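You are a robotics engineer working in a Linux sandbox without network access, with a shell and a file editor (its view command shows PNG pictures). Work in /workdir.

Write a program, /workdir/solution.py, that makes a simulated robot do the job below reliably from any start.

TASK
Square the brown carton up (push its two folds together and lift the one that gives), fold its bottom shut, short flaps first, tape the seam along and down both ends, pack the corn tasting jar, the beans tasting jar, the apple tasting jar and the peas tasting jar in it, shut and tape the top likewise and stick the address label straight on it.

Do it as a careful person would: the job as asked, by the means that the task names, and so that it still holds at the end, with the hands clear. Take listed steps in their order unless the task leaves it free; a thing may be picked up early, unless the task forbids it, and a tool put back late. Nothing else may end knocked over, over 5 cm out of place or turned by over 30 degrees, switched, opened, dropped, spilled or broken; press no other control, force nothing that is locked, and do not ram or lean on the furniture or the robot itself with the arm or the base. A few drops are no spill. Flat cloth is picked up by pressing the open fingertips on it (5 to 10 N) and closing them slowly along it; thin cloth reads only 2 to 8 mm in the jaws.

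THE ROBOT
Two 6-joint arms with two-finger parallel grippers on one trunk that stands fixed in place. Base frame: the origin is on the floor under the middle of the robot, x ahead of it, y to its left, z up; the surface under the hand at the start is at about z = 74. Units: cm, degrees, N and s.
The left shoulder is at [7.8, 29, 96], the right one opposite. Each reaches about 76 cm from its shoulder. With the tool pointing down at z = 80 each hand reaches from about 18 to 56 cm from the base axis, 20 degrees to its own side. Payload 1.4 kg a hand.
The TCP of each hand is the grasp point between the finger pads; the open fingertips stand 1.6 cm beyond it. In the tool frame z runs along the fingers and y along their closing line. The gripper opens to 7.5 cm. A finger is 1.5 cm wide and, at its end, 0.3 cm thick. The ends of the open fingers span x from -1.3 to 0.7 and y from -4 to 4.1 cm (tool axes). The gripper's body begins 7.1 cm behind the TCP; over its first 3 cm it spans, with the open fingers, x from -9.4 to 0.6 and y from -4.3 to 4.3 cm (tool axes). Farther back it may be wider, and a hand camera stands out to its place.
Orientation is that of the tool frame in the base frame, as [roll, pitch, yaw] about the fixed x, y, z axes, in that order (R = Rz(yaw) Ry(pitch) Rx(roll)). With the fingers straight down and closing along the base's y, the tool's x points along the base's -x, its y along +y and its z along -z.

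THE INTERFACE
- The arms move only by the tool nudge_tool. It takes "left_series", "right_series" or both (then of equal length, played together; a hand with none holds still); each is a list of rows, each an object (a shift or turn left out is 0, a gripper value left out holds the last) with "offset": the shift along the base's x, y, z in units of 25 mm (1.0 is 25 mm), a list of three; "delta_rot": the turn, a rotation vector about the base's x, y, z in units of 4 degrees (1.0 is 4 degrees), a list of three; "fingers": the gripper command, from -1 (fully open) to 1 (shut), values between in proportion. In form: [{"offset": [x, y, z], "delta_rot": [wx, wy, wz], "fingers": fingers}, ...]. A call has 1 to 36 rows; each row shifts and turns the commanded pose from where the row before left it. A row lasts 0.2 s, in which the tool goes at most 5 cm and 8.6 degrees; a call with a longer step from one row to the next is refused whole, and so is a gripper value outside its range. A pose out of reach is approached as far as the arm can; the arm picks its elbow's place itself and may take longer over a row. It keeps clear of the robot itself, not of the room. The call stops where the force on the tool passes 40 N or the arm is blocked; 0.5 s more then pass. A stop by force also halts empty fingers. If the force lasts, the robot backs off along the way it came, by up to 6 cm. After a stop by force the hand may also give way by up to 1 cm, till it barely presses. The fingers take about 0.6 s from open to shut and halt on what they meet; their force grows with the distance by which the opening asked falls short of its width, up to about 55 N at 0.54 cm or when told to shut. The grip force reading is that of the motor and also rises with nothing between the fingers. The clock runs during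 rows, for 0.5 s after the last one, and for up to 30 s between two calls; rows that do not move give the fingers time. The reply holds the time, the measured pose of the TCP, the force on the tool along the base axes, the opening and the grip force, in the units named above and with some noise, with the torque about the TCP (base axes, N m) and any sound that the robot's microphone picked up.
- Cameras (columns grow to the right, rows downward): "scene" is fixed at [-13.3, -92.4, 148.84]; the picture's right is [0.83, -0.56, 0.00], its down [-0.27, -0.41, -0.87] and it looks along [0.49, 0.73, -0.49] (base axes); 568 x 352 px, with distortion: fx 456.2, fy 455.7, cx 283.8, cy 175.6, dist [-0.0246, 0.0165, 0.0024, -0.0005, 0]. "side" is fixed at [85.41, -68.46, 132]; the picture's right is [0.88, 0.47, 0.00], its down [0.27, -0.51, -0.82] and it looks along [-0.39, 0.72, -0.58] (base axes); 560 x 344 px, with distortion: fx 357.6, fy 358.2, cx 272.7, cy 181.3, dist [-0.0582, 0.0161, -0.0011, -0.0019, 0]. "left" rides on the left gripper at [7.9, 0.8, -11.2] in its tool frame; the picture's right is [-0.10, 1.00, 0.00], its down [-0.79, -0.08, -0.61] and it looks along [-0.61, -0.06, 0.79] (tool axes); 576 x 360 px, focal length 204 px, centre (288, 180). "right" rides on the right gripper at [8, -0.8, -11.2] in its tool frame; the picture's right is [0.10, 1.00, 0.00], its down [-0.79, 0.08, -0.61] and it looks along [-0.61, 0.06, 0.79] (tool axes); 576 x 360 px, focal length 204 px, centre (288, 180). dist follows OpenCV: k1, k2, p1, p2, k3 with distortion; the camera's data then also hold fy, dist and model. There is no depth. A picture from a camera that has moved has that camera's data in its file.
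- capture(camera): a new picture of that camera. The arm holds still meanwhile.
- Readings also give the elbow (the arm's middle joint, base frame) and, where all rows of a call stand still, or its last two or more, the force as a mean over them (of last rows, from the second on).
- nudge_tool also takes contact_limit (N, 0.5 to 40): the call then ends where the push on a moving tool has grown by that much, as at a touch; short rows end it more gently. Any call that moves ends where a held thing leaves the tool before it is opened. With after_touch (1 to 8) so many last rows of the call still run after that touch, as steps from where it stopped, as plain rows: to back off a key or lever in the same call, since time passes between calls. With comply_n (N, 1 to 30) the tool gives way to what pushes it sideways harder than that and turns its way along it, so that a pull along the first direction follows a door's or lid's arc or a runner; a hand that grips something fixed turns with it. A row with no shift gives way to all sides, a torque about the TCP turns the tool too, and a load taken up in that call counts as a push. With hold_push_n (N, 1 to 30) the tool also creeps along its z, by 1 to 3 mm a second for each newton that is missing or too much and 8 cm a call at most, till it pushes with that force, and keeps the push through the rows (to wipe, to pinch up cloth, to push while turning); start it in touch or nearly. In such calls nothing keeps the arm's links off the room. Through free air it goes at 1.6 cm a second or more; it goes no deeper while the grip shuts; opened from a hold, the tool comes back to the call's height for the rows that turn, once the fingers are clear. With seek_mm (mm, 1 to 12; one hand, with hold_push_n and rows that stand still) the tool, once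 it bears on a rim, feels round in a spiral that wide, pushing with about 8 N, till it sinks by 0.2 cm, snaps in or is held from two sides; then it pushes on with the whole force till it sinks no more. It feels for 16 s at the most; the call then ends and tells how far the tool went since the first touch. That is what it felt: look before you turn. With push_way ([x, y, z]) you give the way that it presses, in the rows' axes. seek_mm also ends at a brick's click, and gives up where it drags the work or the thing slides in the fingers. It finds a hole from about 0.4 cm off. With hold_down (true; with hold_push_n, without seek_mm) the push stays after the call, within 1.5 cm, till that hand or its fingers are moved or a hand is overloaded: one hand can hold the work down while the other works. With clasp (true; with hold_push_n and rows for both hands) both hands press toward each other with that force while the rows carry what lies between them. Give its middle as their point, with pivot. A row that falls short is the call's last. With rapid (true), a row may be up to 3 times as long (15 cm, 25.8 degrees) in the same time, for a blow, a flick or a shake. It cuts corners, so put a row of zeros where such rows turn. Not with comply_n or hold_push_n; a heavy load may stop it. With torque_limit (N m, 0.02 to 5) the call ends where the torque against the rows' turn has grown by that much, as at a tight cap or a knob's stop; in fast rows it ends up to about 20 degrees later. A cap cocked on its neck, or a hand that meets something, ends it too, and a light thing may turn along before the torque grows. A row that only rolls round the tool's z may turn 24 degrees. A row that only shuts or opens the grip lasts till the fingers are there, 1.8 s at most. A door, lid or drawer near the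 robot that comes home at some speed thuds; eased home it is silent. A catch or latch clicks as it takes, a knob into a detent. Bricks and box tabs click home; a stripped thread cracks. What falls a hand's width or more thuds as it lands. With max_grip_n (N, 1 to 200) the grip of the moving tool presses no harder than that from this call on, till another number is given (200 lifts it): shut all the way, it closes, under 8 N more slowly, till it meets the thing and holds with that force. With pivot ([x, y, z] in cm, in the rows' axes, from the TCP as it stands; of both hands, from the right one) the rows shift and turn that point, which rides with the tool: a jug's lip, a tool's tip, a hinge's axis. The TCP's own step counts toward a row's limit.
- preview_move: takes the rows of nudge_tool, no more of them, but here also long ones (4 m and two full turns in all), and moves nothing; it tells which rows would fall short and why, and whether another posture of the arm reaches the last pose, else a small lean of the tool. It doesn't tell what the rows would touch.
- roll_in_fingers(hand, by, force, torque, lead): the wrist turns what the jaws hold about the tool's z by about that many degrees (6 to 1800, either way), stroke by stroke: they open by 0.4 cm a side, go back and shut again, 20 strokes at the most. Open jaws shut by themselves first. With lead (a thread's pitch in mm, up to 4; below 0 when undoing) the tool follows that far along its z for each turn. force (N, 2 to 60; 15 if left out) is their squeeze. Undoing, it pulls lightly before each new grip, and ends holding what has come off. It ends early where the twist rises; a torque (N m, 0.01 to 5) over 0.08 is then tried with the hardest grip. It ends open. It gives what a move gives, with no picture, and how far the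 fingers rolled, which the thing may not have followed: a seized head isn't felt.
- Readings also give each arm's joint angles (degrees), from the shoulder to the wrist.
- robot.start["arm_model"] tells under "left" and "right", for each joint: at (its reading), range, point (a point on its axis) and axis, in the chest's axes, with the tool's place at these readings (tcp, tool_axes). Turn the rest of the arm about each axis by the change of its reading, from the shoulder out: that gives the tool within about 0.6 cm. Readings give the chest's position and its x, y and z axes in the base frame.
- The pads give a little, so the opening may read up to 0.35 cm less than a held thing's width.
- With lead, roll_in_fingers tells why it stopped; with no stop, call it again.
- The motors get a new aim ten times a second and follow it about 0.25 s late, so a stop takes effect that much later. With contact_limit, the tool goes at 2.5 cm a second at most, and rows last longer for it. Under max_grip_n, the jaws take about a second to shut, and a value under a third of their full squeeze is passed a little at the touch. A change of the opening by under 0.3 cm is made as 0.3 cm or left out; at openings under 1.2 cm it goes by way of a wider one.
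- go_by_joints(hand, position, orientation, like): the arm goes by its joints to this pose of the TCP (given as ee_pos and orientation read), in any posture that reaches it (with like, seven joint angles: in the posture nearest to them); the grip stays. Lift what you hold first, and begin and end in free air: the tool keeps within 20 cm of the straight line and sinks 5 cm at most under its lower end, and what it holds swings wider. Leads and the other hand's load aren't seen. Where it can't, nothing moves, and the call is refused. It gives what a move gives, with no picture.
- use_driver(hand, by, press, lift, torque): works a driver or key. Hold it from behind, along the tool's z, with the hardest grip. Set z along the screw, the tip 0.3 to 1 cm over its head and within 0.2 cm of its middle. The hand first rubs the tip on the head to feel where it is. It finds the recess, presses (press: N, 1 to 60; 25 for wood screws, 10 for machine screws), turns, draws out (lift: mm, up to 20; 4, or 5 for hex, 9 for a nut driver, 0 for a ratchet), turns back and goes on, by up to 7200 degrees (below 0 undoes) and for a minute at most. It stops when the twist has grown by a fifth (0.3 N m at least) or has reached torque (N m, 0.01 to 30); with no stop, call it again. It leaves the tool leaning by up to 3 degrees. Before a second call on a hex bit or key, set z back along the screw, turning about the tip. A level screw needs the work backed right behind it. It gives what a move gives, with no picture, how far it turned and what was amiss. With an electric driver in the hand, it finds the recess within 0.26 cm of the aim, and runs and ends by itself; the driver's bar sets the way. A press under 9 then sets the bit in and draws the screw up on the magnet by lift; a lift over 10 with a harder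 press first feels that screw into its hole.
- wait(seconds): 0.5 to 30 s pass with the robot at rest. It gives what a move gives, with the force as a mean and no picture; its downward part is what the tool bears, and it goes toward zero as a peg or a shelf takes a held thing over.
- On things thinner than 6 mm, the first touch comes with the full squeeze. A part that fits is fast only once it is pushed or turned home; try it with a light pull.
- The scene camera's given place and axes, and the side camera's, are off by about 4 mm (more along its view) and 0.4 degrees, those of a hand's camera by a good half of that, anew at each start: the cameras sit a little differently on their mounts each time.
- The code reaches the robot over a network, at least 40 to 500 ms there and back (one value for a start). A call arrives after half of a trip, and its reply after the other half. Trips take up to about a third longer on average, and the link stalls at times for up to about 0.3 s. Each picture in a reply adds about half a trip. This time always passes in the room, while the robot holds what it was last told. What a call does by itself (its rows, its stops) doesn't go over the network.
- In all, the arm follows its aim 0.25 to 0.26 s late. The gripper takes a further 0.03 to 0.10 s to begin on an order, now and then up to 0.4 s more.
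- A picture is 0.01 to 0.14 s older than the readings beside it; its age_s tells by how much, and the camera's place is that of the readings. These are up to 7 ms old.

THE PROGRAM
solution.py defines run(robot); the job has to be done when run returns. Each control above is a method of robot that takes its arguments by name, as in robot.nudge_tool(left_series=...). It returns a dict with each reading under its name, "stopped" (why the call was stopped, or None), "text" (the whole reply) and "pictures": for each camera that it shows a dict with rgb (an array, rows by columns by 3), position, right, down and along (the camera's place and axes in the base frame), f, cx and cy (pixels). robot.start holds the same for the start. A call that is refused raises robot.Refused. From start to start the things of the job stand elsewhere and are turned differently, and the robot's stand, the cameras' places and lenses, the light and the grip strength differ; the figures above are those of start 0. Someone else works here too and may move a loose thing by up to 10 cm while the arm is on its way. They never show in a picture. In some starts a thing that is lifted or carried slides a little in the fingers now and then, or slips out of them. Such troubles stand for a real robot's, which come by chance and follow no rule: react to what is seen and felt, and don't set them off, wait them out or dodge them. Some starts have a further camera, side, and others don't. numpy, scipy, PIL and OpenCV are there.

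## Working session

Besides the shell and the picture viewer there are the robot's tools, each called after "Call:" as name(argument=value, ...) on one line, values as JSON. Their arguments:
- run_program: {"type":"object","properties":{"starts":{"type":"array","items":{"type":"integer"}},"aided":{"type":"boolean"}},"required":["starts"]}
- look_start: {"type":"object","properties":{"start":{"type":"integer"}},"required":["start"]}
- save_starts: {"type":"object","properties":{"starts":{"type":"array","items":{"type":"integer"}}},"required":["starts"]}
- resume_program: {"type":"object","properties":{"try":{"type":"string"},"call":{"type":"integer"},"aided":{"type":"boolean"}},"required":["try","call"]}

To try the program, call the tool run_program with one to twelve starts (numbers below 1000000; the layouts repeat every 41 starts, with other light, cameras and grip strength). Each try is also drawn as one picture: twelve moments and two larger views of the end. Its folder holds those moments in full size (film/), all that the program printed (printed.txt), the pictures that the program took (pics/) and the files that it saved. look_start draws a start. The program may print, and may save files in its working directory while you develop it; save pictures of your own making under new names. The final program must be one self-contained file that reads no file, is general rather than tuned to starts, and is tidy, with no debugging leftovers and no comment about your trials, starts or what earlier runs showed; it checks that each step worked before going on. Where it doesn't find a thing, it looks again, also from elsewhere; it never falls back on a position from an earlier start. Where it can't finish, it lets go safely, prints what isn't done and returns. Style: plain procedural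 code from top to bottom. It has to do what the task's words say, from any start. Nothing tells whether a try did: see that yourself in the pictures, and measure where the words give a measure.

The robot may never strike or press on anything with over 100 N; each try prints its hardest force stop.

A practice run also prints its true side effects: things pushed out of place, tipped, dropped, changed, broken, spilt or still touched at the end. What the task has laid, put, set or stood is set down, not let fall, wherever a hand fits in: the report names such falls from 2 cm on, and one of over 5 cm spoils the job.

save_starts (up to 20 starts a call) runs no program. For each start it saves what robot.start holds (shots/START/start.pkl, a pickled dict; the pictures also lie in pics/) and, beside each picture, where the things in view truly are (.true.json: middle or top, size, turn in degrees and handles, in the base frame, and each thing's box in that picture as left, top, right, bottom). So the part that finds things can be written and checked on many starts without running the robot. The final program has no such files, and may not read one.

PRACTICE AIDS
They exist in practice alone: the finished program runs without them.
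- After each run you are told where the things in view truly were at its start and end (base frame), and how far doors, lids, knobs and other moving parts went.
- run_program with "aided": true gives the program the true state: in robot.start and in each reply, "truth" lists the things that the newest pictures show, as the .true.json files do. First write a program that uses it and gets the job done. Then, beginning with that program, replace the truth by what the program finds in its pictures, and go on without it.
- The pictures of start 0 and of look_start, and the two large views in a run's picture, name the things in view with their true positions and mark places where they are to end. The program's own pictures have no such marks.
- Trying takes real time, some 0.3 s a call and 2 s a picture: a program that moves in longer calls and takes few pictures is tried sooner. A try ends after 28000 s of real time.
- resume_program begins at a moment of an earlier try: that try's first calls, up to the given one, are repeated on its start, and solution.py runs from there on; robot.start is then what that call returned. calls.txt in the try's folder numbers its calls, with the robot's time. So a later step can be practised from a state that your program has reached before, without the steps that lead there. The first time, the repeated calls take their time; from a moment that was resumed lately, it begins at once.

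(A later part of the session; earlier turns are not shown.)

```bash
cd /workdir && cp solution.py tmp/sol169.py && cp tmp/job_167.py solution.py && grep -n -A3 "^def level\|^def spin\|^def distance\|^def footing\|^def heading" src/*.py && cat src/p9_pack.py && cat tmp/u6.py
```

```text
src/p1_arm.py:62:def spin(axis, angle):
src/p1_arm.py-63-    a = np.asarray(angle)[..., None, None] * DEG
src/p1_arm.py-64-    K = np.array([[0, -axis[2], axis[1]], [axis[2], 0, -axis[0]], [-axis[1], axis[0], 0]])
src/p1_arm.py-65-    return np.eye(3) + np.sin(a) * K + (1 - np.cos(a)) * (K @ K)
--
src/p1_arm.py:68:def heading(yaw):
src/p1_arm.py-69-    return np.array([np.cos(yaw * DEG), np.sin(yaw * DEG), 0])
src/p1_arm.py-70-
src/p1_arm.py-71-
--
src/p1_arm.py:80:def level(p, z):
src/p1_arm.py-81-    return np.array([p[0], p[1], z])
src/p1_arm.py-82-
src/p1_arm.py-83-
--
src/p1_arm.py:224:def distance(points, boxes):
src/p1_arm.py-225-    least = np.full(points.shape[:-1], 99.0)
src/p1_arm.py-226-    for middle, half, axes in boxes:
src/p1_arm.py-227-        e = np.abs((points - middle) @ axes) - half
--
src/p4_find.py:96:def footing(place):
src/p4_find.py-97-    """Where a jar's shape begins: lower if it stands off the board."""
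src/p4_find.py-98-    return level(place, -0.8 * ('board' in SOLID and distance(level(place, 74.4), SOLID['board']) > 0))
src/p4_find.py-99-
# ---------------------------------------------------------------- packing

JAR_GRIP = 79.8
JAR_TURNS = np.arange(-90, 91, 15)
JAR_SPOTS = [np.array([spin(X, angle) @ [x, 0, 2.5] for x in along for angle in range(-60, 61, 20)])
             for along in ((2.1, 2.8), (-2.6, -1, 1.1))]        # on the lid's rim and on the glass of a jar on its side


def jar_ways(hand, place, turn, lean):
    """The hand above and at a jar that stands at this place."""
    ahead = bearing(place - SHOULDER[hand])
    R = tool(ahead + turn, lean)
    at = way(footing(place) + JAR_GRIP * Z + 0.3 * level(R[:, 0], 0), R, WIDE)
    return [way(at.p + 7.5 * Z, spin(heading(ahead + 90), -7) @ R, WIDE), shifted(at, 2.5 * Z), at]


def jar_rooms(hand, jar, places, lean):
    """For each place and each turn of the hand, the room that it has at the jar."""
    plans = [jar_ways(hand, place, turn, lean) for place in places for turn in JAR_TURNS]
    rooms = room(hand, plans, solids('table', jar), other=[way_at(OTHER[hand], PARK[OTHER[hand]], WIDE)])
    return np.minimum(rooms, 2).reshape(len(places), -1) - np.abs(JAR_TURNS) / 300 - abs(lean) / 80


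def jar_grip(hand, jar, place, lean):
    return jar_ways(hand, place, JAR_TURNS[jar_rooms(hand, jar, [place], lean).argmax()], lean)


def jar_between_fingers(hand, jar):
    place, score = settle([look(hand)], 'jar', PLACE[jar])
    return score > 0.3 and norm(place - PLACE[jar]) < 1.2


def take_jar(hand, jar, lean):
    """Grips the jar and lifts it; False if it has been moved or the grip misses it."""
    park(OTHER[hand])
    travel(hand, jar_grip(hand, jar, PLACE[jar], lean)[0])
    if not stays(lambda: look_again(jar, hand)):
        return False
    *above, at = jar_grip(hand, jar, PLACE[jar], lean)
    travel(hand, above[0])
    around = gets_to(hand, above[1], 1.2) and gets_to(hand, at, 0.5) and jar_between_fingers(hand, jar)
    if around and 4.3 < set_jaws(hand, 0, 5, max_grip_n=200) < 5.7:
        foot = footing(PLACE[jar])
        hold(hand, at, 1.5, foot + 77.9 * Z, [foot + 77.2 * Z], 2.7)
        del SOLID[jar]
    else:
        set_jaws(hand, WIDE)
    go(hand, *[shifted(w, gap=AIM[hand].gap) for w in above[::-1]], step=1.5)
    return hand in HELD


def over_foot(hand, foot, R):
    """The waypoint, turned so, at which the held jar stands on this footing."""
    return way(foot + 77.9 * Z - R @ HELD[hand]['middle'], R, 0)


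def set_jar_down(hand, down, gap):
    go(hand, shifted(down, 1.5 * Z), step=1.2)
    go(hand, down, way(down.p, down.R, 0, -3.5 * Z), step=0.3)
    del HELD[hand]
    AIM[hand] = down
    set_jaws(hand, gap)


def free_spots(jar, count):
    """About so many spots that both hands reach and where the jar can stand."""
    spots = np.array(list(product(range(21, 48, 2), range(-18, 18, 2), [TABLE + 2])))
    off_board = distance(spots, [box(level(PLACE['board'], TABLE), (9, 8.5, 20), spin(Z, PLACE['board'][2]))])
    spots = spots[(on_table(spots) > 4) & (np.abs(off_board) > 3.2) & (distance(spots, solids('table', 'board', jar)) > 4)]
    spots = spots[(norm(spots - SHOULDER['right']) < 53) & (norm(spots - SHOULDER['left']) < 58)]
    return spots[::1 + len(spots) // count]


def relay_plan(jar):
    """The room that there is, which hand takes the jar, how it leans, and where it sets it (None: in the carton)."""
    plans = [(jar_rooms('right', jar, [PLACE[jar]], 0).max() + 0.1, 'right', 0, None)]
    if plans[0][0] > 0.8:
        return plans[0]
    spots = [PLACE[jar], *free_spots(jar, 40)]
    onward = jar_rooms('right', jar, spots, 0).max(1)
    for hand, lean in product(HANDS, (0, 12, -12, 24, -24, 36, -36)):
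        if jar_rooms(hand, jar, spots[:1], lean).max() > max(plan[0] for plan in plans):
            rooms = jar_rooms(hand, jar, spots, lean).max(1)
            plans += [(min(rooms[0], rooms[k], onward[k]), hand, lean, spots[k]) for k in range(1, len(spots))]
    return max(plans, key=lambda plan: plan[0])


def relay_jar(hand, jar, spot, lean):
    *above, at = jar_grip(hand, jar, spot, lean)
    travel(hand, shifted(above[0], gap=0), step=3)
    set_jar_down(hand, over_foot(hand, footing(spot), at.R), WIDE)
    note(jar, level(spot, 0))
    go(hand, *above[::-1], step=1.5)


def jar_frame(pose):
    """The middle and axes of a jar whose lid points along x; the pose is its x, y, yaw and pitch."""
    on_board = distance(level(pose, 74.4), SOLID['board']) < 0
    return level(pose, 76.6 + 0.8 * on_board + pose[..., 3] / 180), spin(Z, pose[..., 2]) @ spin(Y, -pose[..., 3])


def jar_colours(red, yellow):
    return yellow > 0.4, np.minimum(red, yellow) < -0.25


def lies_toppled(hand, jar):
    """Looks whether the jar lies on its side; if so, its place is noted with the bearing of its lid."""
    def found(near, pitch, reach):
        return search_by_colours(views, jar_colours, JAR_SPOTS, jar_frame, np.r_[near[:3], pitch, 0], reach,
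                                 solids('table', 'board', jar))

    views = [glance(hand, level(PLACE[jar], TABLE + 3), 32, turn) for turn in (-25, 25)]
    pose, _ = found(PLACE[jar], 0, 8)
    views += [glance(hand, level(pose, TABLE + 3), 22, turn) for turn in (20, -20)]
    pose, score = found(pose, 0, 1.5)
    toppled = score > max(0.5, found(pose, 90, 1.5)[1])
    if toppled:
        note(jar, pose[:3])
    return toppled


def righting_plan(hand, jar):
    """The worth of the hand's best way to stand a toppled jar up, or to lay it where it can do so, and that way."""
    def plan(grip, spot, turn):
        flip, lean, pitch = grip
        at = way(footing(PLACE[jar]) + 77.4 * Z, tool(lid + flip, lean), WIDE)
        down = way(footing(spot) + (77.4 + pitch / 100) * Z, spin(Z, turn) @ spin(heading(lid - 90), pitch) @ at.R, 0)
        onward = at if pitch else way(down.p, tool(lid + turn + 180, 42), WIDE)
        return [shifted(at, 2 * Z - 7 * at.R[:, 2]), at, down, shifted(down, 2 * Z - 6 * down.R[:, 2], WIDE), onward]

    def cost(grip, spot, turn):
        return abs(turn) / 900 + (not grip[2])

    lid = PLACE[jar][2]
    grips = [*product([180], (42, 48, 54), [80]), *product([0], (-28, -34), [80]), *product((0, 180), (-20, 0, 20), [0])]
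    best, least = choose(hand, plan, product(grips, free_spots(jar, 12), range(-150, 181, 30)), solids('table', jar), cost,
                         near=[SOLID['table']], other=[way_at(OTHER[hand], PARK[OTHER[hand]], WIDE)])
    return min(least, 1.5) - cost(*best), hand, plan(*best)[:4]


def right_jar(jar):
    """Stands a toppled jar up or lays it ready for that; returns the hand that did so."""
    _, hand, (above, at, down, clear) = max(righting_plan(hand, jar) for hand in HANDS)
    park(OTHER[hand])
    travel(hand, above)
    if gets_to(hand, at, 0.7) and 4.3 < set_jaws(hand, 0, 5, max_grip_n=200) < 5.7:
        hold(hand, at, 1.5, at.p, [at.p], 3.2)
        del SOLID[jar]
        go(hand, shifted(at, 3 * Z, 0), step=1)
        travel(hand, shifted(down, 3 * Z), step=3)
        set_jar_down(hand, down, WIDE)
        note(jar, level(down.p, 0))
        go(hand, clear, step=1.3)
    else:
        release(hand, above)
    return hand


def regain_jar(hand, jar):
    """Finds a jar that has fallen, and stands it up if it has toppled."""
    for _ in range(5):
        if not lies_toppled(hand, jar):
            break
        try:
            hand = right_jar(jar)
        except Slip:
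            hand, = HELD
            note(jar, dropped())
    look_again(jar, hand)


def slot_ways(slot):
    """The right hand's way in over the flaps and down with the jar, its camera over the nearer long flap."""
    def plan(ahead, lean):
        entry = level(origin + ahead * axes[:, 0], 97.3)
        return [way(entry, spin(across, -lean) @ R, 0), way(entry - 6 * Z, spin(across, -lean / 3) @ R, 0),
                shifted(down, 7.3 * Z), down]

    origin, axes = carton_frame()
    R, across = tool(CARTON['state'][2] - 90 * np.sign(slot[1])), heading(bearing(origin - SHOULDER['right']) + 90)
    down = over_foot('right', level(origin + axes @ level(slot, 0), -0.1), R)
    return plan(*choose('right', plan, product((-3.5, -2), (0, 6, 12, 18)), others(), lambda ahead, lean: lean / 30)[0])


def next_jar():
    """The plan for the next jar, or first for one that stands in its way, and that jar."""
    plans = []
    for jar in JARS:
        if jar in PLACE and not (plans and plans[-1][0] > 0.6):
            plans.append(relay_plan(jar) + (jar,))
    return max(plans, key=lambda plan: plan[0])[1:]


def pack_jar(slot):
    for _ in range(10):
        (hand, lean, spot, jar), above = next_jar(), []
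        try:
            if not take_jar(hand, jar, lean):
                continue
            if spot is not None:
                relay_jar(hand, jar, spot, lean)
                continue
            *above, down = approach(hand, lambda: slot_ways(slot), see_from_here)
            go(hand, *above, step=1.2, turn=4)
            set_jar_down(hand, down, 6.1)
            del PLACE[jar]
        except Slip:
            note(jar, dropped())
        way_out = [shifted(w, gap=AIM[hand].gap) for w in above[::-1] if w.p[2] > AIM[hand].p[2]]
        go(hand, AIM[hand], *way_out, step=1.5, turn=4)
        if jar not in PLACE:
            break
        regain_jar(hand, jar)
    else:
        need(False, 'the %s jar cannot be brought to the carton' % jar)
    views = [look('right')] + fixed_views()
    see_carton('right', 0.7, 6, views)
    origin, axes = carton_frame()
    _, score = fit(views[:1], lambda x: placed(KINDS['jar'].shape, level(origin + axes @ level(x, 0), 0), axes), slot, [0.6, 0.6])
    need(score > 0.2, 'the %s jar is not seen standing in the carton' % jar)
from replay import *
for run,a,b,m in [('166_start248',238,245,(62,-22,-10)),('158_start232',358,364,(45,-50,0)),('158_start232',376,382,(45,-50,-40)),('158_start232',394,400,(45,-50,-30)),('157_start232',338,344,(45,-50,0)),('155_start232',358,364,(52,-38,0))]:
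    load('161_start246','found'); LINK.update({k:v for k,v in pickle.load(open(sorted(glob.glob('runs/%s/state_*'%run))[0],'rb'))[1].items()})
    V=views_of(run,a,b); out=[]
    for rest in GUN_RESTS:
        p,c=search_fallen_gun(V,np.array(m,float),rest); q,e=fit(V,lambda x: placed(KINDS['gun'].shape, *fallen_frame(x)), p, [0.4, 0.4, 2, 2, 2]); out.append('%d: %.2f %.2f'%(rest[1],c,e))
    print(run,len(V),*out,sep=' | ')
```

```bash
cd /workdir && cat dev.py && cat src/p1_arm.py
```

```text
import sys,pickle,time,os,traceback
sys.path.insert(0,'/workdir')
import job
from job import *
np.set_printoptions(precision=2,suppress=True,linewidth=170)
TRUE={}
def tone(rgb):
    red, green, blue = cv2.split(np.log(cv2.GaussianBlur(rgb.astype(np.float32), (0, 0), 0.6) + 12))
    return cv2.merge([green, 3 * (red - green), 1.5 * (green - blue)])
def slim(views): return [{k:(x.astype(np.float16) if k=='clear' else x) for k,x in v.items() if k!='tone'} for v in views]
def fat(views): return [dict(v,clear=v['clear'].astype(np.float32),tone=tone(v['rgb'])) for v in views]
class Spy:
    def __init__(s,robot): s.robot=robot; s.start=robot.start; s.n=0; s.note(robot.start)
    def note(s,r):
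        for t in r.get('truth',[]): TRUE[t['name'].replace('brown carton ','')]=dict(t,call=s.n)
        for l in r.get('text','').split('\n'):
            if s.n and l and not l.startswith(('left_','right_','clock','chest','stopped','picture','A new','truth','stops so far')) and 'joints allow' not in l and not(l.startswith('heard') and 'thud' not in l and 'snap' not in l) and 'left_ee_pos' in r:
                print('  NOTE',s.n,l.replace(' hand out of reach, approached as far as the arm can','').replace('a rip','r')[:200])
    def __getattr__(s,name):
        def call(**kw):
            s.n+=1; r=getattr(s.robot,name)(**kw)
            if name!='capture': r.pop('truth',None); s.moved=s.n
            if r.get('stopped'): print('  STOP',s.n,str(r['stopped'])[:80])
            s.note(r); return r
        return call
def true_places(T):
    P={}
    if 'inside' in T:
        i=T['inside']; P['flat carton']=np.r_[(np.array(i['top'])+4*heading(i['yaw']+90)+6.75*heading(i['yaw']))[:2],i['yaw']]
    for k,n,d in [('board','tasting jar board',0),('label','address label',90),('gun','red tape gun',0)]+[(j,j+' tasting jar',0) for j in ('corn','beans','apple','peas')]:
        if n in T: P[k]=np.r_[T[n]['centre'][:2],T[n]['yaw']+d]
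    return P
def true_carton(tag='',brief=False):
    T={k:t for k,t in TRUE.items() if t['call']>LINK['robot'].moved}; sh=None
    for n in ('left wall','right wall','back wall'):
        if n in T: sh=T[n]['now'] if n!='back wall' else 180-T[n]['now']
    if sh is None: return print(tag,'no truth')
    k=np.cos(sh*DEG)*6.8; s=np.sin(sh*DEG); W={'front':(-k,-6.9*s,4.55),'back':(k,6.9*s,4.55),'left':(-9.7,0,4.2),'right':(9.7,0,4.2)}; A=[]; B=[]
    for w,(a,b,h) in W.items():
        n='brown carton' if w=='front' else w+' wall'
        if n in T: A.append([a,b,0]); B.append(T[n]['centre'])
        for e,sg in (('top',-1),('bottom',1)):
            if '%s %s flap'%(w,e) in T: A.append([a,b,sg*h]); B.append(T['%s %s flap'%(w,e)]['pivot'])
    A=np.array(A); B=np.array(B); M=Rotation.align_vectors(B-B.mean(0),A-A.mean(0))[0].as_matrix(); O=B.mean(0)-M@A.mean(0)
    o,ax=carton_frame(); end='bottom' if M[:,2]@ax[:,2]>0 else 'top'; f=[]; legs=[]
    for d in (X,Y,-X,-Y):
        w=max(W,key=lambda w:unit(M@[*W[w][:2],0])@ax@d); t=T.get('%s %s flap'%(w,end)); f.append('%d'%round(t['now']) if t else '?')
        t=T.get('%s %s flap'%(w,'top' if end=='bottom' else 'bottom'))
        if t and abs(t['now']-STANCES[CARTON['stance']][2])>3: legs.append('leg%d:%d'%(len(f)-1,t['now']))
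    f+=legs
    x=M[:,0]*np.sign(M[:,0]@ax[:,0]); z=M[:,2]*np.sign(M[:,2]@ax[:,2]); r=Rotation.from_matrix(np.c_[x,np.cross(z,x),z]@ax.T).as_rotvec(degrees=True)
    if brief: return print(tag,'| d%.1f %.1f %.1f r%d %d %d s%d'%(*(O-o)@ax,*r.round(),sh),*f)
    st=CARTON['state']; print(tag,'n%d t%d'%(LINK['robot'].n,LINK['now']['clock']),'est %.1f %.1f y%d s%d'%tuple(st[:4]),*st[4:].round().astype(int),'| true d%.1f %.1f %.1f r%d %d %d s%d'%(*(O-o),*r.round(),sh),*f)
SCORE=[0]
def spy_on():
    f0,s0=job.fit,job.see_carton
    def fit(*a,**k):
        r=f0(*a,**k); SCORE[0]=r[1]; return r
    def see(*a,**k):
        try: return s0(*a,**k)
        finally: true_carton('see %.2f'%SCORE[0])
    job.fit,job.see_carton=fit,see; n0=job.send; l0=job.settle
    def trace(*a): print(LINK['robot'].n,*a,file=open('trace.txt','a'))
    def send(tracks,*a,**k):
        r=n0(tracks,*a,**k); f=[x.name for x in traceback.extract_stack() if x.name not in('send','go','move','both')][-1]
        trace(f,*['%s tip%s d%s F%s T%s w%.1f'%(h[0],(here(h).p+1.6*here(h).R[:,2]).round(1),(here(h).p-AIM[h].p).round(1),reading(h,'force').round().astype(int),reading(h,'wrist_torque').round(1),reading(h,'grip_width')) for h in tracks]); return r
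    def settle(v,k,p):
        r=l0(v,k,p); trace('settle',k,len(v),r[0].round(1),'%.2f'%r[1]); return r
    k0=job.look
    def look_(c):
        r=k0(c); pickle.dump((LINK['robot'].n,{k:v for k,v in LINK['now'].items() if k[:4] in('left','righ')},{k:getattr(job,k) for k in STATE}),open('looks.pkl','ab')); return r
    job.send,job.settle,job.look=send,settle,look_
STATE=('SENT','AIM','HELD','FAULT','PLACE','SOLID','CARTON')
def save(name):
    pickle.dump(({k:getattr(job,k) for k in STATE},{k:v for k,v in LINK.items() if k not in('robot','now')},LINK['robot'].n,LINK['now']['clock']),open('state_%s.pkl'%name,'wb')); print('== %s n%d t%d'%(name,LINK['robot'].n,LINK['now']['clock']))
def restore(robot):
    import glob
    for f in sorted(glob.glob('/workdir/runs/*%s/state_*.pkl'%os.environ.get('FROM','')),reverse=True):
        S,L,n,t=pickle.load(open(f,'rb'))
        if -1<robot.start['clock']-t<(40 if 'failed' in f else 1) and all(norm(S['SENT'][h][0]-robot.start[h+'_ee_pos'])<6 for h in HANDS):
            for k in STATE: getattr(job,k).clear(); getattr(job,k).update(S[k])
            LINK.update(L,robot=robot,now=robot.start); CARTON.setdefault('taped','taped' in f); robot.n=robot.moved=n; return f.split('state_')[1][:-4]
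    raise RuntimeError('no state for %s'%robot.start['clock'])
def practise(robot,steps):
    out=sys.stdout; sys.stdout=open('log.txt','w',1)
    try: r=practise_(robot,steps)
    finally: sys.stdout=out
    print(r)
def practise_(robot,steps):
    robot=Spy(robot); spy_on(); names=[n for n,_ in steps]
    if robot.start['clock']>1: steps=steps[names.index(restore(robot))+1:]
    else: connect(robot)
    for n,f in steps:
        try: f()
        except Exception as e:
            m=' '.join(['FAILED',n,'n%d'%robot.n,repr(e)[:200]]+['%s:%d'%(x.name,x.lineno) for x in traceback.extract_tb(e.__traceback__)[1:] if 'job' in x.filename and x.name not in('need','go','move')]); print(m); LINK['now']=robot.wait(seconds=0.5); save('failed'); [look(h) for h in HANDS]; fixed_views(); 'state' in CARTON and true_carton('end'); return m
        LINK['now']=robot.wait(seconds=0.5); save(n)
    return 'done'
def short(tag=''):
    for c in ('scene','side','left','right'):
        if c in LINK['cameras']:
            LINK['robot'].capture(camera=c)
            if sum(t['call']>LINK['robot'].moved for k,t in TRUE.items() if 'flap' in k)>=7: break
    true_carton(tag,True)
def watch(*names,every=99):
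    m0=job.move
    def move(ways,**k):
        if not any(x.name in names for x in traceback.extract_stack()[-4:]): return m0(ways,**k)
        for i in range(0,len(list(ways.values())[0]),every):
            r=m0({h:w[i:i+every] for h,w in ways.items()},**k); o,ax=carton_frame()
            short(' '.join('%s%s F%s'%(h[0],((here(h).p+1.6*here(h).R[:,2]-o)@ax).round(1),(reading(h,'force')@ax).round().astype(int)) for h in ways).replace('  ',' ').replace('[ ','['))
        return r
    job.move=move
def log_rolls():
    r0=job.roll
    def roll(*a,**k):
        r=r0(*a,**k); o,ax=gun_frame(here('right')); A=carton_frame()[1]; side=((o+ax@ROLLER-carton_top())@A)[1]
        print(LINK['robot'].n,*['%g'%x for x in np.round(a[-1],1)],'-> %.1f %.1f y%.1f'%(*r,side),'F%d %d'%tuple((reading('right','force')@A)[::2]),'T%.2f'%(reading('right','wrist_torque')@A)[1],'l%d'%(np.arcsin(ax[:,0]@A[:,0])/DEG),'a%d %d'%tuple((ax[:,2]@A)[::2]/DEG),'rip'*LINK['now']['text'].split('heard')[-1].count(' rip')*heard('rip'),'snap'*heard('snap')); return r
    job.roll=roll
def log_checks():
    t0=job.tape_shown
    def ts(*a):
        r=t0(*a); print('shown',r.round(2)); return r
    job.tape_shown=ts
    h0=job.see_gun
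    def sih():
        r=h0(); print('inhand',LINK['robot'].n,'%.2f'%SCORE[0],HELD['right']['slid'].round(1)[[0,2,4]],r); return r
    job.see_gun=sih
def steps():
    return ([('found',job.look_round),('squared',job.square_up),('stood',lambda:job.stand_up('on legs')),('short',job.fold_short_flaps),('folded',job.fold_long_flaps),
      ('taped',job.tape_seam),('tipped',job.tip_over),('turned',lambda:job.stand_up('upright'))]+[(j,lambda k=k:job.pack_jar(k)) for j,k in zip(JARS,SLOTS)]
      +[('short2',job.fold_short_flaps),('folded2',job.fold_long_flaps),('taped2',job.tape_seam)]+([('labelled',job.stick_label)] if hasattr(job,'stick_label') else []))

def log_label():
    s0=job.see_label
    def sl(v,m,y,*a):
        r=s0(v,m,y,*a); t=TRUE['address label']; print('label n%d'%LINK['robot'].n,'exp',m.round(1),round(y,1),'seen',r[0].round(1),'%.2f'%r[1],'true',t['centre'],t['yaw']+90,t['foot_top_z'],t['call']); return r
    job.see_label=sl
def fine_wall():
    r0=job.roll
    def roll(*a,**k):
        if len(a)==2 and len(a[1])==5 and a[1][3]>0 and abs(a[1][1]-a[0][1])>3:
            r0(a[0])
            for s in np.linspace(a[0],a[1],8)[1:]:
                r=r0(tuple(s)); print('fine',r.round(1),[l for l in LINK['now']['text'].split('\n') if 'heard' in l])
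                if heard('snap'): [LINK['robot'].capture(camera=c) for c in ('scene','right')]
            LINK['now']['text']+='\nheard: rip'
            return r
        return r0(*a,**k)
    job.roll=roll
"""Makes up the carton, packs the four jars in it, tapes it shut and labels it.

Lengths are in cm, angles in degrees, forces in N and torques in N m.
"""
import re
from collections import namedtuple
from itertools import combinations, product

import cv2
import numpy as np
from scipy.ndimage import gaussian_filter1d, maximum_filter1d
from scipy.sparse.csgraph import dijkstra
from scipy.spatial.transform import Rotation

DEG = np.pi / 180
X, Y, Z = np.eye(3)
TABLE = 74.0
WIDE = 7.5
HINGE = (4.18, 4.57)    # from the carton's middle to the hinges of its short and its long flaps
FLAP = 6.85
JARS = ('corn', 'beans', 'apple', 'peas')
SLOTS = ((3.8, 3.2), (-3.8, 3.2), (3.8, -3.2), (-3.8, -3.2))       # where the jars go, in the carton's axes
HANDS = ('left', 'right')
SIDE = {'left': -1, 'right': 1}
OTHER = {'left': 'right', 'right': 'left'}
SHOULDER = {'left': np.array([6, 30, 96.0]), 'right': np.array([6, -30, 96.0])}
UPPER_ARM, FOREARM, WRIST, HAND, HAND_OFFSET = 26.405, 25.22, 7.40, 16.63, 4.41
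LOW = np.array([-148, -88, 2, -88, 2, -118.0])
HIGH = np.array([173, 118, 175, 88, 178, 118.0])
SERVO_GIVE = 1 / np.array([5, 5, 5, 0.33, 0.35, 0.21])      # degrees per N m that the readings show
LINK_GIVE = np.array([0.04, 0.04, 0.04, 0.45, 0.5, 0.5])    # degrees per N m that they do not show
PARK = {'left': np.array([6, -10, 115, 55, 90, 0.0]), 'right': np.array([-20, -10, 115, 55, 90, 0.0])}

# A waypoint: the true pose of the TCP, the force and torque that it exerts, and the jaws' opening.
Way = namedtuple('Way', 'p R push gap')

RNG = np.random.default_rng(0)
LINK = {}       # the robot and its newest readings
SENT = {}       # per hand, the pose that the robot was last told
AIM = {}        # per hand, the waypoint that this stands for
HELD = {}       # per hand, the weight and the shape of what it carries
FAULT = {'left': np.zeros(17), 'right': np.zeros(17), 'scene': np.zeros(6), 'side': np.zeros(6)}
PLACE = {}      # where the things are
CARTON = {}     # how the carton stands, and its state: x, y, yaw, corner angle and the open end's four folds
SOLID = {}      # the boxes that they fill


# ---------------------------------------------------------------- geometry

def dot(a, b):
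    return (a * b).sum(-1)


def norm(a):
    return np.sqrt(dot(a, a))


def unit(a):
    return a / (norm(a)[..., None] + 1e-9)


def spin(axis, angle):
    a = np.asarray(angle)[..., None, None] * DEG
    K = np.array([[0, -axis[2], axis[1]], [axis[2], 0, -axis[0]], [-axis[1], axis[0], 0]])
    return np.eye(3) + np.sin(a) * K + (1 - np.cos(a)) * (K @ K)


def heading(yaw):
    return np.array([np.cos(yaw * DEG), np.sin(yaw * DEG), 0])


def bearing(v):
    return np.arctan2(v[1], v[0]) / DEG


def wrap(angle, period=360):
    return (angle + period / 2) % period - period / 2


def level(p, z):
    return np.array([p[0], p[1], z])


def tool(yaw=0, lean=0, roll=0):
    """Fingers down, rolled about the vertical, leaned to point ahead, and headed by yaw."""
    return spin(Z, yaw) @ spin(Y, -lean) @ spin(Z, roll) * [-1, 1, -1]


def way(p, R, gap, force=(0, 0, 0), at=None):
    p = np.asarray(p, float)
    torque = np.zeros(3) if at is None else np.cross(at - p, force) / 100
    return Way(p, R, np.concatenate([force, torque]), gap)


def shifted(w, by=0, gap=None):
    """The waypoint moved, and no longer pushing."""
    return way(w.p + by, w.R, w.gap if gap is None else gap)


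def stack(ways):
    return Way(*[np.array(field, float) for field in zip(*ways)])


# ---------------------------------------------------------------- kinematics

def joints_for(hand, p, R):
    """The joint angles for a pose, and by how many degrees the elbow is short of its full stretch."""
    s, x, z = SIDE[hand], R[..., 0], R[..., 2]
    d = p - HAND * z - HAND_OFFSET * x - SHOULDER[hand]
    out = unit(d * [1, 1, 0])
    across = np.cross(Z, out)
    sideways = dot(z, across)
    flat = unit(z - across * sideways[..., None])
    d = d - WRIST * flat
    r, up = dot(d, out) - 2, d[..., 2]
    span = np.hypot(r, up)
    bend = np.arccos(np.clip((span ** 2 - UPPER_ARM ** 2 - FOREARM ** 2) / (2 * UPPER_ARM * FOREARM), -1, 1))
    lift = np.arctan2(r, up) - np.arctan2(FOREARM * np.sin(bend), UPPER_ARM + FOREARM * np.cos(bend))
    bend = bend + 13.75 * DEG
    pitch = np.arctan2(dot(flat, out), flat[..., 2]) % (2 * np.pi)
    x0 = np.cross(across, flat)
    q = [s * np.arctan2(out[..., 1], out[..., 0]), lift, bend, pitch - lift - bend,
         np.pi / 2 - s * np.arcsin(np.clip(sideways, -1, 1)), s * np.arctan2(dot(x, np.cross(z, x0)), dot(x, x0))]
    return np.stack(q, -1) / DEG, (UPPER_ARM + FOREARM - 0.25 - span) * 8


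def frames(hand, q):
    """The TCP, the tool's axes, and each joint's axis and a point on it."""
    s = SIDE[hand]
    A = spin(Z, s * q[..., 0])
    across = A[..., 1]
    shoulder = SHOULDER[hand] + 2 * A[..., 0]
    elbow = shoulder + UPPER_ARM * (A @ spin(Y, q[..., 1]))[..., 2]
    cuff = elbow + FOREARM * (A @ spin(Y, q[..., 1] + q[..., 2] - 13.75))[..., 2]
    B = A @ spin(Y, q[..., 1] + q[..., 2] + q[..., 3])
    wrist = cuff + WRIST * B[..., 2]
    R = B @ spin(X, s * (q[..., 4] - 90)) @ spin(Z, s * q[..., 5])
    axes = np.stack([s * A[..., 2], across, across, across, s * B[..., 0], s * R[..., 2]], -2)
    points = np.stack([shoulder - 2 * A[..., 0], shoulder, elbow, cuff, wrist, wrist], -2)
    return wrist + HAND * R[..., 2] + HAND_OFFSET * R[..., 0], R, axes, points
< truncated lines 291-309 >
...es - borne.sum(1)[:, None] * points, -Z)) / 100
    give = np.array([0, 0.04, 0.02, 0.5, 1.3, 0]) + fault[..., 15:17] @ np.eye(6)[3:5]
    return fault[..., :6] + give * torque


def commanded(hand, w):
    """For waypoints: the joint angles to ask for, the true ones, and the degrees left to the arm's limits."""
    q, stretch = joints_for(hand, w.p - FAULT[hand][12:15], w.R)
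    asked = q - misreading(hand, q, FAULT[hand]) + (SERVO_GIVE + LINK_GIVE) * joint_torques(hand, q, w.push)
    spare = np.minimum(np.minimum(asked, q) - LOW, HIGH - np.maximum(asked, q)).min(-1)
    return asked, q, np.minimum(spare, stretch)


def reading(hand, name):
    return np.array(LINK['now'][hand + '_' + name], float)


def read_pose(hand):
    return reading(hand, 'ee_pos'), Rotation.from_euler('xyz', reading(hand, 'orientation'), degrees=True).as_matrix()


def true_joints(hand):
    q = joints_for(hand, *read_pose(hand))[0]
    strain = (joints_for(hand, *SENT[hand])[0] - q) / SERVO_GIVE
    return q + misreading(hand, q, FAULT[hand]) - LINK_GIVE * strain


def way_at(hand, q, gap):
    p, R = frames(hand, q)[:2]
    return way(p + FAULT[hand][12:15], R, gap)


def here(hand):
    """Where the hand truly is."""
    return way_at(hand, true_joints(hand), AIM[hand].gap if hand in AIM else WIDE)


def take_as_aim(hand):
    SENT[hand] = read_pose(hand)
    AIM[hand] = here(hand)


# ---------------------------------------------------------------- clearance

FINGER_BALLS = [(-0.3, 0.2, 0.9, 0.7), (-0.6, 0.3, -0.5, 1.0), (-0.2, 0.6, -2.2, 0.8), (-3.4, 0.6, -2.2, 1.1),
                (-0.3, 1.0, -4.2, 1.1), (-2.8, 1.0, -4.2, 1.2), (-5.4, 1.0, -4.2, 1.2), (-0.6, 1.3, -6.2, 1.3),
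                (-4.4, 1.3, -6.2, 1.3), (-7.6, 1.3, -6.2, 1.3)]
# Balls that fill the hand, fingertips first: centre in the tool's axes, radius, and the finger they ride on.
HAND_BALLS = np.array([(x, s * y, z, r, s) for x, y, z, r in FINGER_BALLS for s in (1, -1)]
                      + [(x, y, -8.6, 1.6, 0) for x in (-0.9, -4.4, -7.9) for y in (-3, 0, 3)]
                      + [(-4.4, 0, -12.5, 3.3, 0), (-4.4, 0, -16.6, 3.8, 0), (2, 0, -12.2, 0.9, 0),
                         (5, 0, -12.2, 1.1, 0), (8.2, 0, -11.8, 2.3, 0)])


def box(middle, half, axes=np.eye(3)):
    return np.asarray(middle, float), np.asarray(half, float), axes


BODY = [box([4, 0, 82], [12.2, 44, 5.6]), box([-4, 0, 115], [3.5, 3.5, 30])]


def solids(*without):
    return [b for name, boxes in SOLID.items() if name not in without for b in boxes]


def distance(points, boxes):
    least = np.full(points.shape[:-1], 99.0)
    for middle, half, axes in boxes:
        e = np.abs((points - middle) @ axes) - half
        least = np.minimum(least, norm(np.maximum(e, 0)) + np.minimum(e.max(-1), 0))
    return least


def arm_balls(hand, q, gap):
    """Balls that fill the hand, its load and the arm: their centres, radii and room to the robot.

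    Last come the centres as the robot reads them, since it goes by those to keep clear of itself.
    """
    p, R, axes, points = frames(hand, np.array([q, q - misreading(hand, q, FAULT[hand])]))
    balls = np.concatenate([HAND_BALLS, HELD[hand]['balls']]) if hand in HELD else HAND_BALLS
    local = balls[:, :3] + np.asarray(gap)[..., None, None] / 2 * balls[:, 4:] * Y
    tip = p[..., None, :] + local @ np.swapaxes(R, -1, -2)
    shoulder, elbow, cuff, wrist = (points[..., k:k + 1, :] for k in (1, 2, 3, 4))
    upper = shoulder + (elbow - shoulder) * np.linspace(-0.2, 0.8, 6)[:, None]
    own = (norm(tip[0, ..., None, :] - upper[0, ..., None, :5, :]).min(-1) - balls[:, 3] - 4).min(-1)
    crook = elbow + 6 * unit(np.cross(cuff - elbow, axes[..., 1:2, :]))
    forearm = cuff + (crook - cuff) * np.linspace(0, 1, 5)[:, None]
    true, read = np.concatenate([tip, wrist - 6 * SIDE[hand] * axes[..., 4:5, :], forearm, elbow, upper[..., 2:, :]], -2)
    true, radii = true + FAULT[hand][12:15], np.r_[balls[:, 3], [3.8] * 11]
    return true, radii, np.minimum(own, (distance(np.array([true, read]), BODY) - radii).min((0, -1))), read


def between(a, b):
    """The room between the two arms' balls; the robot keeps its thick links farther apart than its hands."""
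    ra, rb = (balls[1] + 1.5 * (balls[1] > 3.5) for balls in (a, b))
    square = np.minimum(*[dot(ca, ca)[..., :, None] + dot(cb, cb)[..., None, :] - 2 * ca @ np.swapaxes(cb, -1, -2)
                          for ca, cb in zip(a[::3], b[::3])])
    return (np.sqrt(np.maximum(square, 0)) - ra[:, None] - rb).min((-1, -2))


def room(hand, plans, boxes, near=(), other=None, tips=4):
    """For each plan (a list of waypoints), the least room that it leaves; five degrees of joint range count as 1.

    The fingertips may touch the boxes in near, which holds a list of them for each waypoint or one for all;
    other holds the other hand's waypoints.
    """
    w = stack([stack(plan) for plan in plans])
    _, q, spare = commanded(hand, w)
    centres, radii, own, _ = balls = arm_balls(hand, q, w.gap)
    least = np.minimum(np.minimum(spare / 5, own), (distance(centres, boxes) - radii).min(-1))
    for k, touched in enumerate(near):
        part = slice(None) if len(near) == 1 else k
        gaps = distance(centres[:, part, tips:], touched) - radii[tips:]
        least[:, part] = np.minimum(least[:, part], gaps.min(-1) + 0.8)
    if other is not None:
        o = stack(other)
        least = np.minimum(least, between(balls, arm_balls(OTHER[hand], commanded(OTHER[hand], o)[1], o.gap)) - 0.8)
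    return least.min(1)


def choose(hand, plan, options, boxes, cost=None, enough=1.5, **around):
    """The option whose plan leaves enough room at the least cost, and the room that it leaves."""
    options = list(options)
    rooms = np.concatenate([room(hand, [plan(*o) for o in options[k:k + 200]], boxes, **around)
                            for k in range(0, len(options), 200)])
    costs = np.array([cost(*o) for o in options]) if cost else 0
    best = np.argmax(np.minimum(rooms, enough) + 0.05 * rooms - costs)
    return options[best], rooms[best]


# ---------------------------------------------------------------- motion

class Slip(RuntimeError):
    """A thing has slipped out of the hand that held it."""


class Blocked(RuntimeError):
    """Something has stopped a hand on its way."""


class Missing(RuntimeError):
    """The pictures do not show a thing."""


def need(condition, trouble, kind=RuntimeError):
    if not condition:
        raise kind(trouble)


def blend(a, b, count):
    turn = Rotation.from_matrix(b.R @ a.R.T).as_rotvec()
    return [Way(a.p + t * (b.p - a.p), Rotation.from_rotvec(t * turn).as_matrix() @ a.R,
                a.push + t * (b.push - a.push), b.gap) for t in np.arange(1, count + 1) / count]


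def strides(p, R):
    turns = Rotation.from_matrix(R[1:] @ np.swapaxes(R[:-1], 1, 2)).as_rotvec(degrees=True)
    return np.diff(p, axis=0), turns


def send(tracks, jolts=1, **limits):
    """Plays one waypoint a row for each hand, going on after so many stops; True if it does not get to the end."""
    poses, finer = {}, 1
    for hand, track in tracks.items():
        asked, _, spare = commanded(hand, stack(track))
        need(spare.min() > -6, 'a place is out of the %s hand\'s reach' % hand)
        p, R = frames(hand, np.clip(asked, LOW, HIGH))[:2]
        poses[hand] = np.concatenate([[SENT[hand][0]], p]), np.concatenate([[SENT[hand][1]], R])
        shifts, turns = strides(*poses[hand])
        finer = max(finer, int(max(norm(shifts).max() / 4.9, norm(turns).max() / 8.5)) + 1)
    count = max(1, 36 // finer)
    for first in range(0, len(track), count):
        series = {}
        for hand, (p, R) in poses.items():
            p, R, part = p[first:first + count + 1], R[first:first + count + 1], tracks[hand][first:first + count]
            series[hand + '_series'] = [
                {'offset': (shift / 2.5 / finer).tolist(), 'delta_rot': (turn / 4 / finer).tolist(),
                 'fingers': float(1 - 2 * w.gap / WIDE)}
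                for shift, turn, w in zip(*strides(p, R), part) for _ in range(finer)]
            SENT[hand], AIM[hand] = (p[-1], R[-1]), part[-1]
        reply = LINK['now'] = LINK['robot'].nudge_tool(**series, **limits)
        stopped, barred = reply['stopped'], 'would meet' in reply['text']
        short = max(norm(read_pose(hand)[0] - SENT[hand][0]) for hand in tracks)
        for hand in tracks:
            if stopped or barred or hand + ' hand out of reach' in reply['text']:
                take_as_aim(hand)
        if any(reading(hand, 'grip_width') < 0.7 * held['width'] - 0.08 for hand, held in HELD.items()):
            raise Slip('a thing has slipped out of the fingers')
        if stopped and jolts > 0 and ('left the tool' in stopped or not any(hand in HELD for hand in tracks)):
            done = first + (int(re.search(r'row (\d+)', stopped + ' row 1').group(1)) - 1) // finer
            return send({hand: track[done:] for hand, track in tracks.items()}, jolts - 1, **limits)
        if stopped or barred and short > 2.5:
            return True
    return False


def move(ways, step=3.0, turn=7.5):
    """Moves the hands straight through their waypoints, which they reach at the same moments."""
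    tracks = {hand: [AIM[hand]] for hand in ways}
    for targets in zip(*ways.values()):
        count = 1
        for hand, target in zip(ways, targets):
            shift, angle = strides(*frames(hand, commanded(hand, stack([tracks[hand][-1], target]))[0])[:2])
            count = max(count, int(np.ceil(max(norm(shift[0]) / step, norm(angle[0]) / turn))))
        for hand, target in zip(ways, targets):
            tracks[hand] += blend(tracks[hand][-1], target, count)
    need(not send({hand: track[1:] for hand, track in tracks.items()}), 'a move was cut short', Blocked)


def go(hand, *ways, **pace):
    move({hand: ways}, **pace)


def gets_to(hand, goal, step):
    """Moves the open hand straight to the waypoint; False if something holds it back."""
    try:
        go(hand, goal, step=step)
    except Blocked:
        return False
    return norm(here(hand).p - goal.p) < 0.9


def set_jaws(hand, gap, rows=3, **limits):
    """Opens or shuts the jaws and returns their opening."""
    send({hand: [AIM[hand]._replace(gap=gap)] * rows}, **limits)
    return float(reading(hand, 'grip_width'))


def gap_on_way(hand, q, goal):
    """The jaws keep their opening for the first half of a way."""
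    p = frames(hand, q)[0] + FAULT[hand][12:15]
    return np.where(norm(p - AIM[hand].p) < norm(p - goal.p) - 0.1, AIM[hand].gap, goal.gap)


def route(hand, goal, boxes):
    """Joint angles to pass on a free way to the goal, found on a random roadmap; None if there is none."""
    ends = commanded(hand, stack([AIM[hand], goal]))[1]
    theirs = arm_balls(OTHER[hand], true_joints(OTHER[hand]), AIM[OTHER[hand]].gap)
    end_points = frames(hand, ends)[0]
    lever = np.array([0.7, 0.7, 0.6, 0.4, 0.35, 0.25])

    def free(q):
        centres, radii, own, _ = balls = arm_balls(hand, q, gap_on_way(hand, q, goal))
        around = np.minimum((distance(centres, boxes) - radii).min(-1), between(balls, theirs) - 1)
        return np.minimum(around, own)

    def spare(q):
        wanted = (end_room + 0.15 * norm(frames(hand, q)[0][:, None] - end_points)).min(1)
        return free(q) - np.minimum(wanted, 2) + 0.3

    end_room = free(ends)
    if between(arm_balls(hand, ends[1], goal.gap), theirs) < 0.5:
        return None
    for count, spread in ((0, 0), (80, 12), (160, 22), (240, 35)):
        t = np.clip(RNG.uniform(-0.4, 1.4, (count, 1)), 0, 1)
        scatter = RNG.normal(0, spread, (count, 6)) * RNG.uniform(0.2, 1.2, (count, 1))
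        extra = np.clip(ends[0] + t * (ends[1] - ends[0]) + scatter, LOW + [6, 6, 28, 6, 6, 6], HIGH - 6)
        nodes = np.concatenate([ends, extra[spare(extra) > 0][:70]]) if count else ends
        length = norm((nodes[:, None] - nodes) * lever) + 3
        checked = np.zeros(length.shape, bool)
        for _ in range(250):
            total, before = dijkstra(length, indices=1, return_predecessors=True)
            if not np.isfinite(total[0]):
                break
            path = [0]
            while path[-1] != 1:
                path.append(before[path[-1]])
            for a, b in zip(path, path[1:]):
                if not checked[a, b] and spare(np.linspace(nodes[a], nodes[b], int(length[a, b] / 1.5))).min() < 0:
                    length[a, b] = length[b, a] = 0
                    break
                checked[a, b] = checked[b, a] = True
            else:
                return nodes[path]
    return None


def travel(hand, goal, without=(), step=4.2, turn=7.5):
    """Takes the hand through free air to the goal, round everything that is known."""
    need(commanded(hand, goal)[2] > -4, 'a place is out of the %s hand\'s reach' % hand)
    path, other = route(hand, goal, solids(*without)), OTHER[hand]
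    if path is None and not AIM[other].push.any() and norm(AIM[other].p - way_at(other, PARK[other], 0).p) > 2:
        park(other)
        path = route(hand, goal, solids(*without))
    need(path is not None, 'the %s hand finds no free way' % hand)
    track = []
    for a, b in zip(path, path[1:]):
        shifts, turns = strides(*frames(hand, np.linspace(a, b, 21))[:2])
        rows = np.r_[0, np.cumsum(np.maximum(norm(shifts) / step, norm(turns) / turn) + 1e-6)]
        times = np.interp(np.linspace(0, rows[-1], int(rows[-1]) + 2)[1:], rows, np.linspace(0, 1, 21))
        track += [way_at(hand, q, gap_on_way(hand, q, goal)) for q in a + np.outer(times, b - a)]
    need(not send({hand: track}), 'a move was cut short', Blocked)
    if hand not in HELD and norm(read_pose(hand)[0] - SENT[hand][0]) > 0.7:
        take_as_aim(hand)
    if norm(AIM[hand].p - goal.p) > 0.3:
        go(hand, goal)


def park(hand):
    travel(hand, way_at(hand, PARK[hand], AIM[hand].gap))


def hold(hand, w, weight, middle, centres, radius):
    """Notes what the hand has taken: its weight and balls that fill it, as they lie with the hand at waypoint w."""
    local = (np.asarray(centres) - w.p) @ w.R
    HELD[hand] = {'home': w, 'weight': weight, 'middle': (middle - w.p) @ w.R, 'width': reading(hand, 'grip_width'),
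                  'balls': np.c_[local, np.broadcast_to(radius, len(local)), np.zeros(len(local))]}


def dropped(yaw=0):
    """After a slip: where (x, y, yaw) the thing should have landed, if it was taken with this yaw."""
    hand, held = HELD.popitem()
    take_as_aim(hand)
    p, R = AIM[hand][:2]
    return level(p + R @ held['middle'], bearing(R @ held['home'].R.T @ heading(yaw)))


def pause(seconds):
    count = int(np.ceil(seconds / 30))
    for _ in range(count):
        LINK['now'] = LINK['robot'].wait(seconds=seconds / count)


def heard(sound):
    return sum(line.count(sound) for line in LINK['now']['text'].split('\n') if line.startswith('heard'))
```

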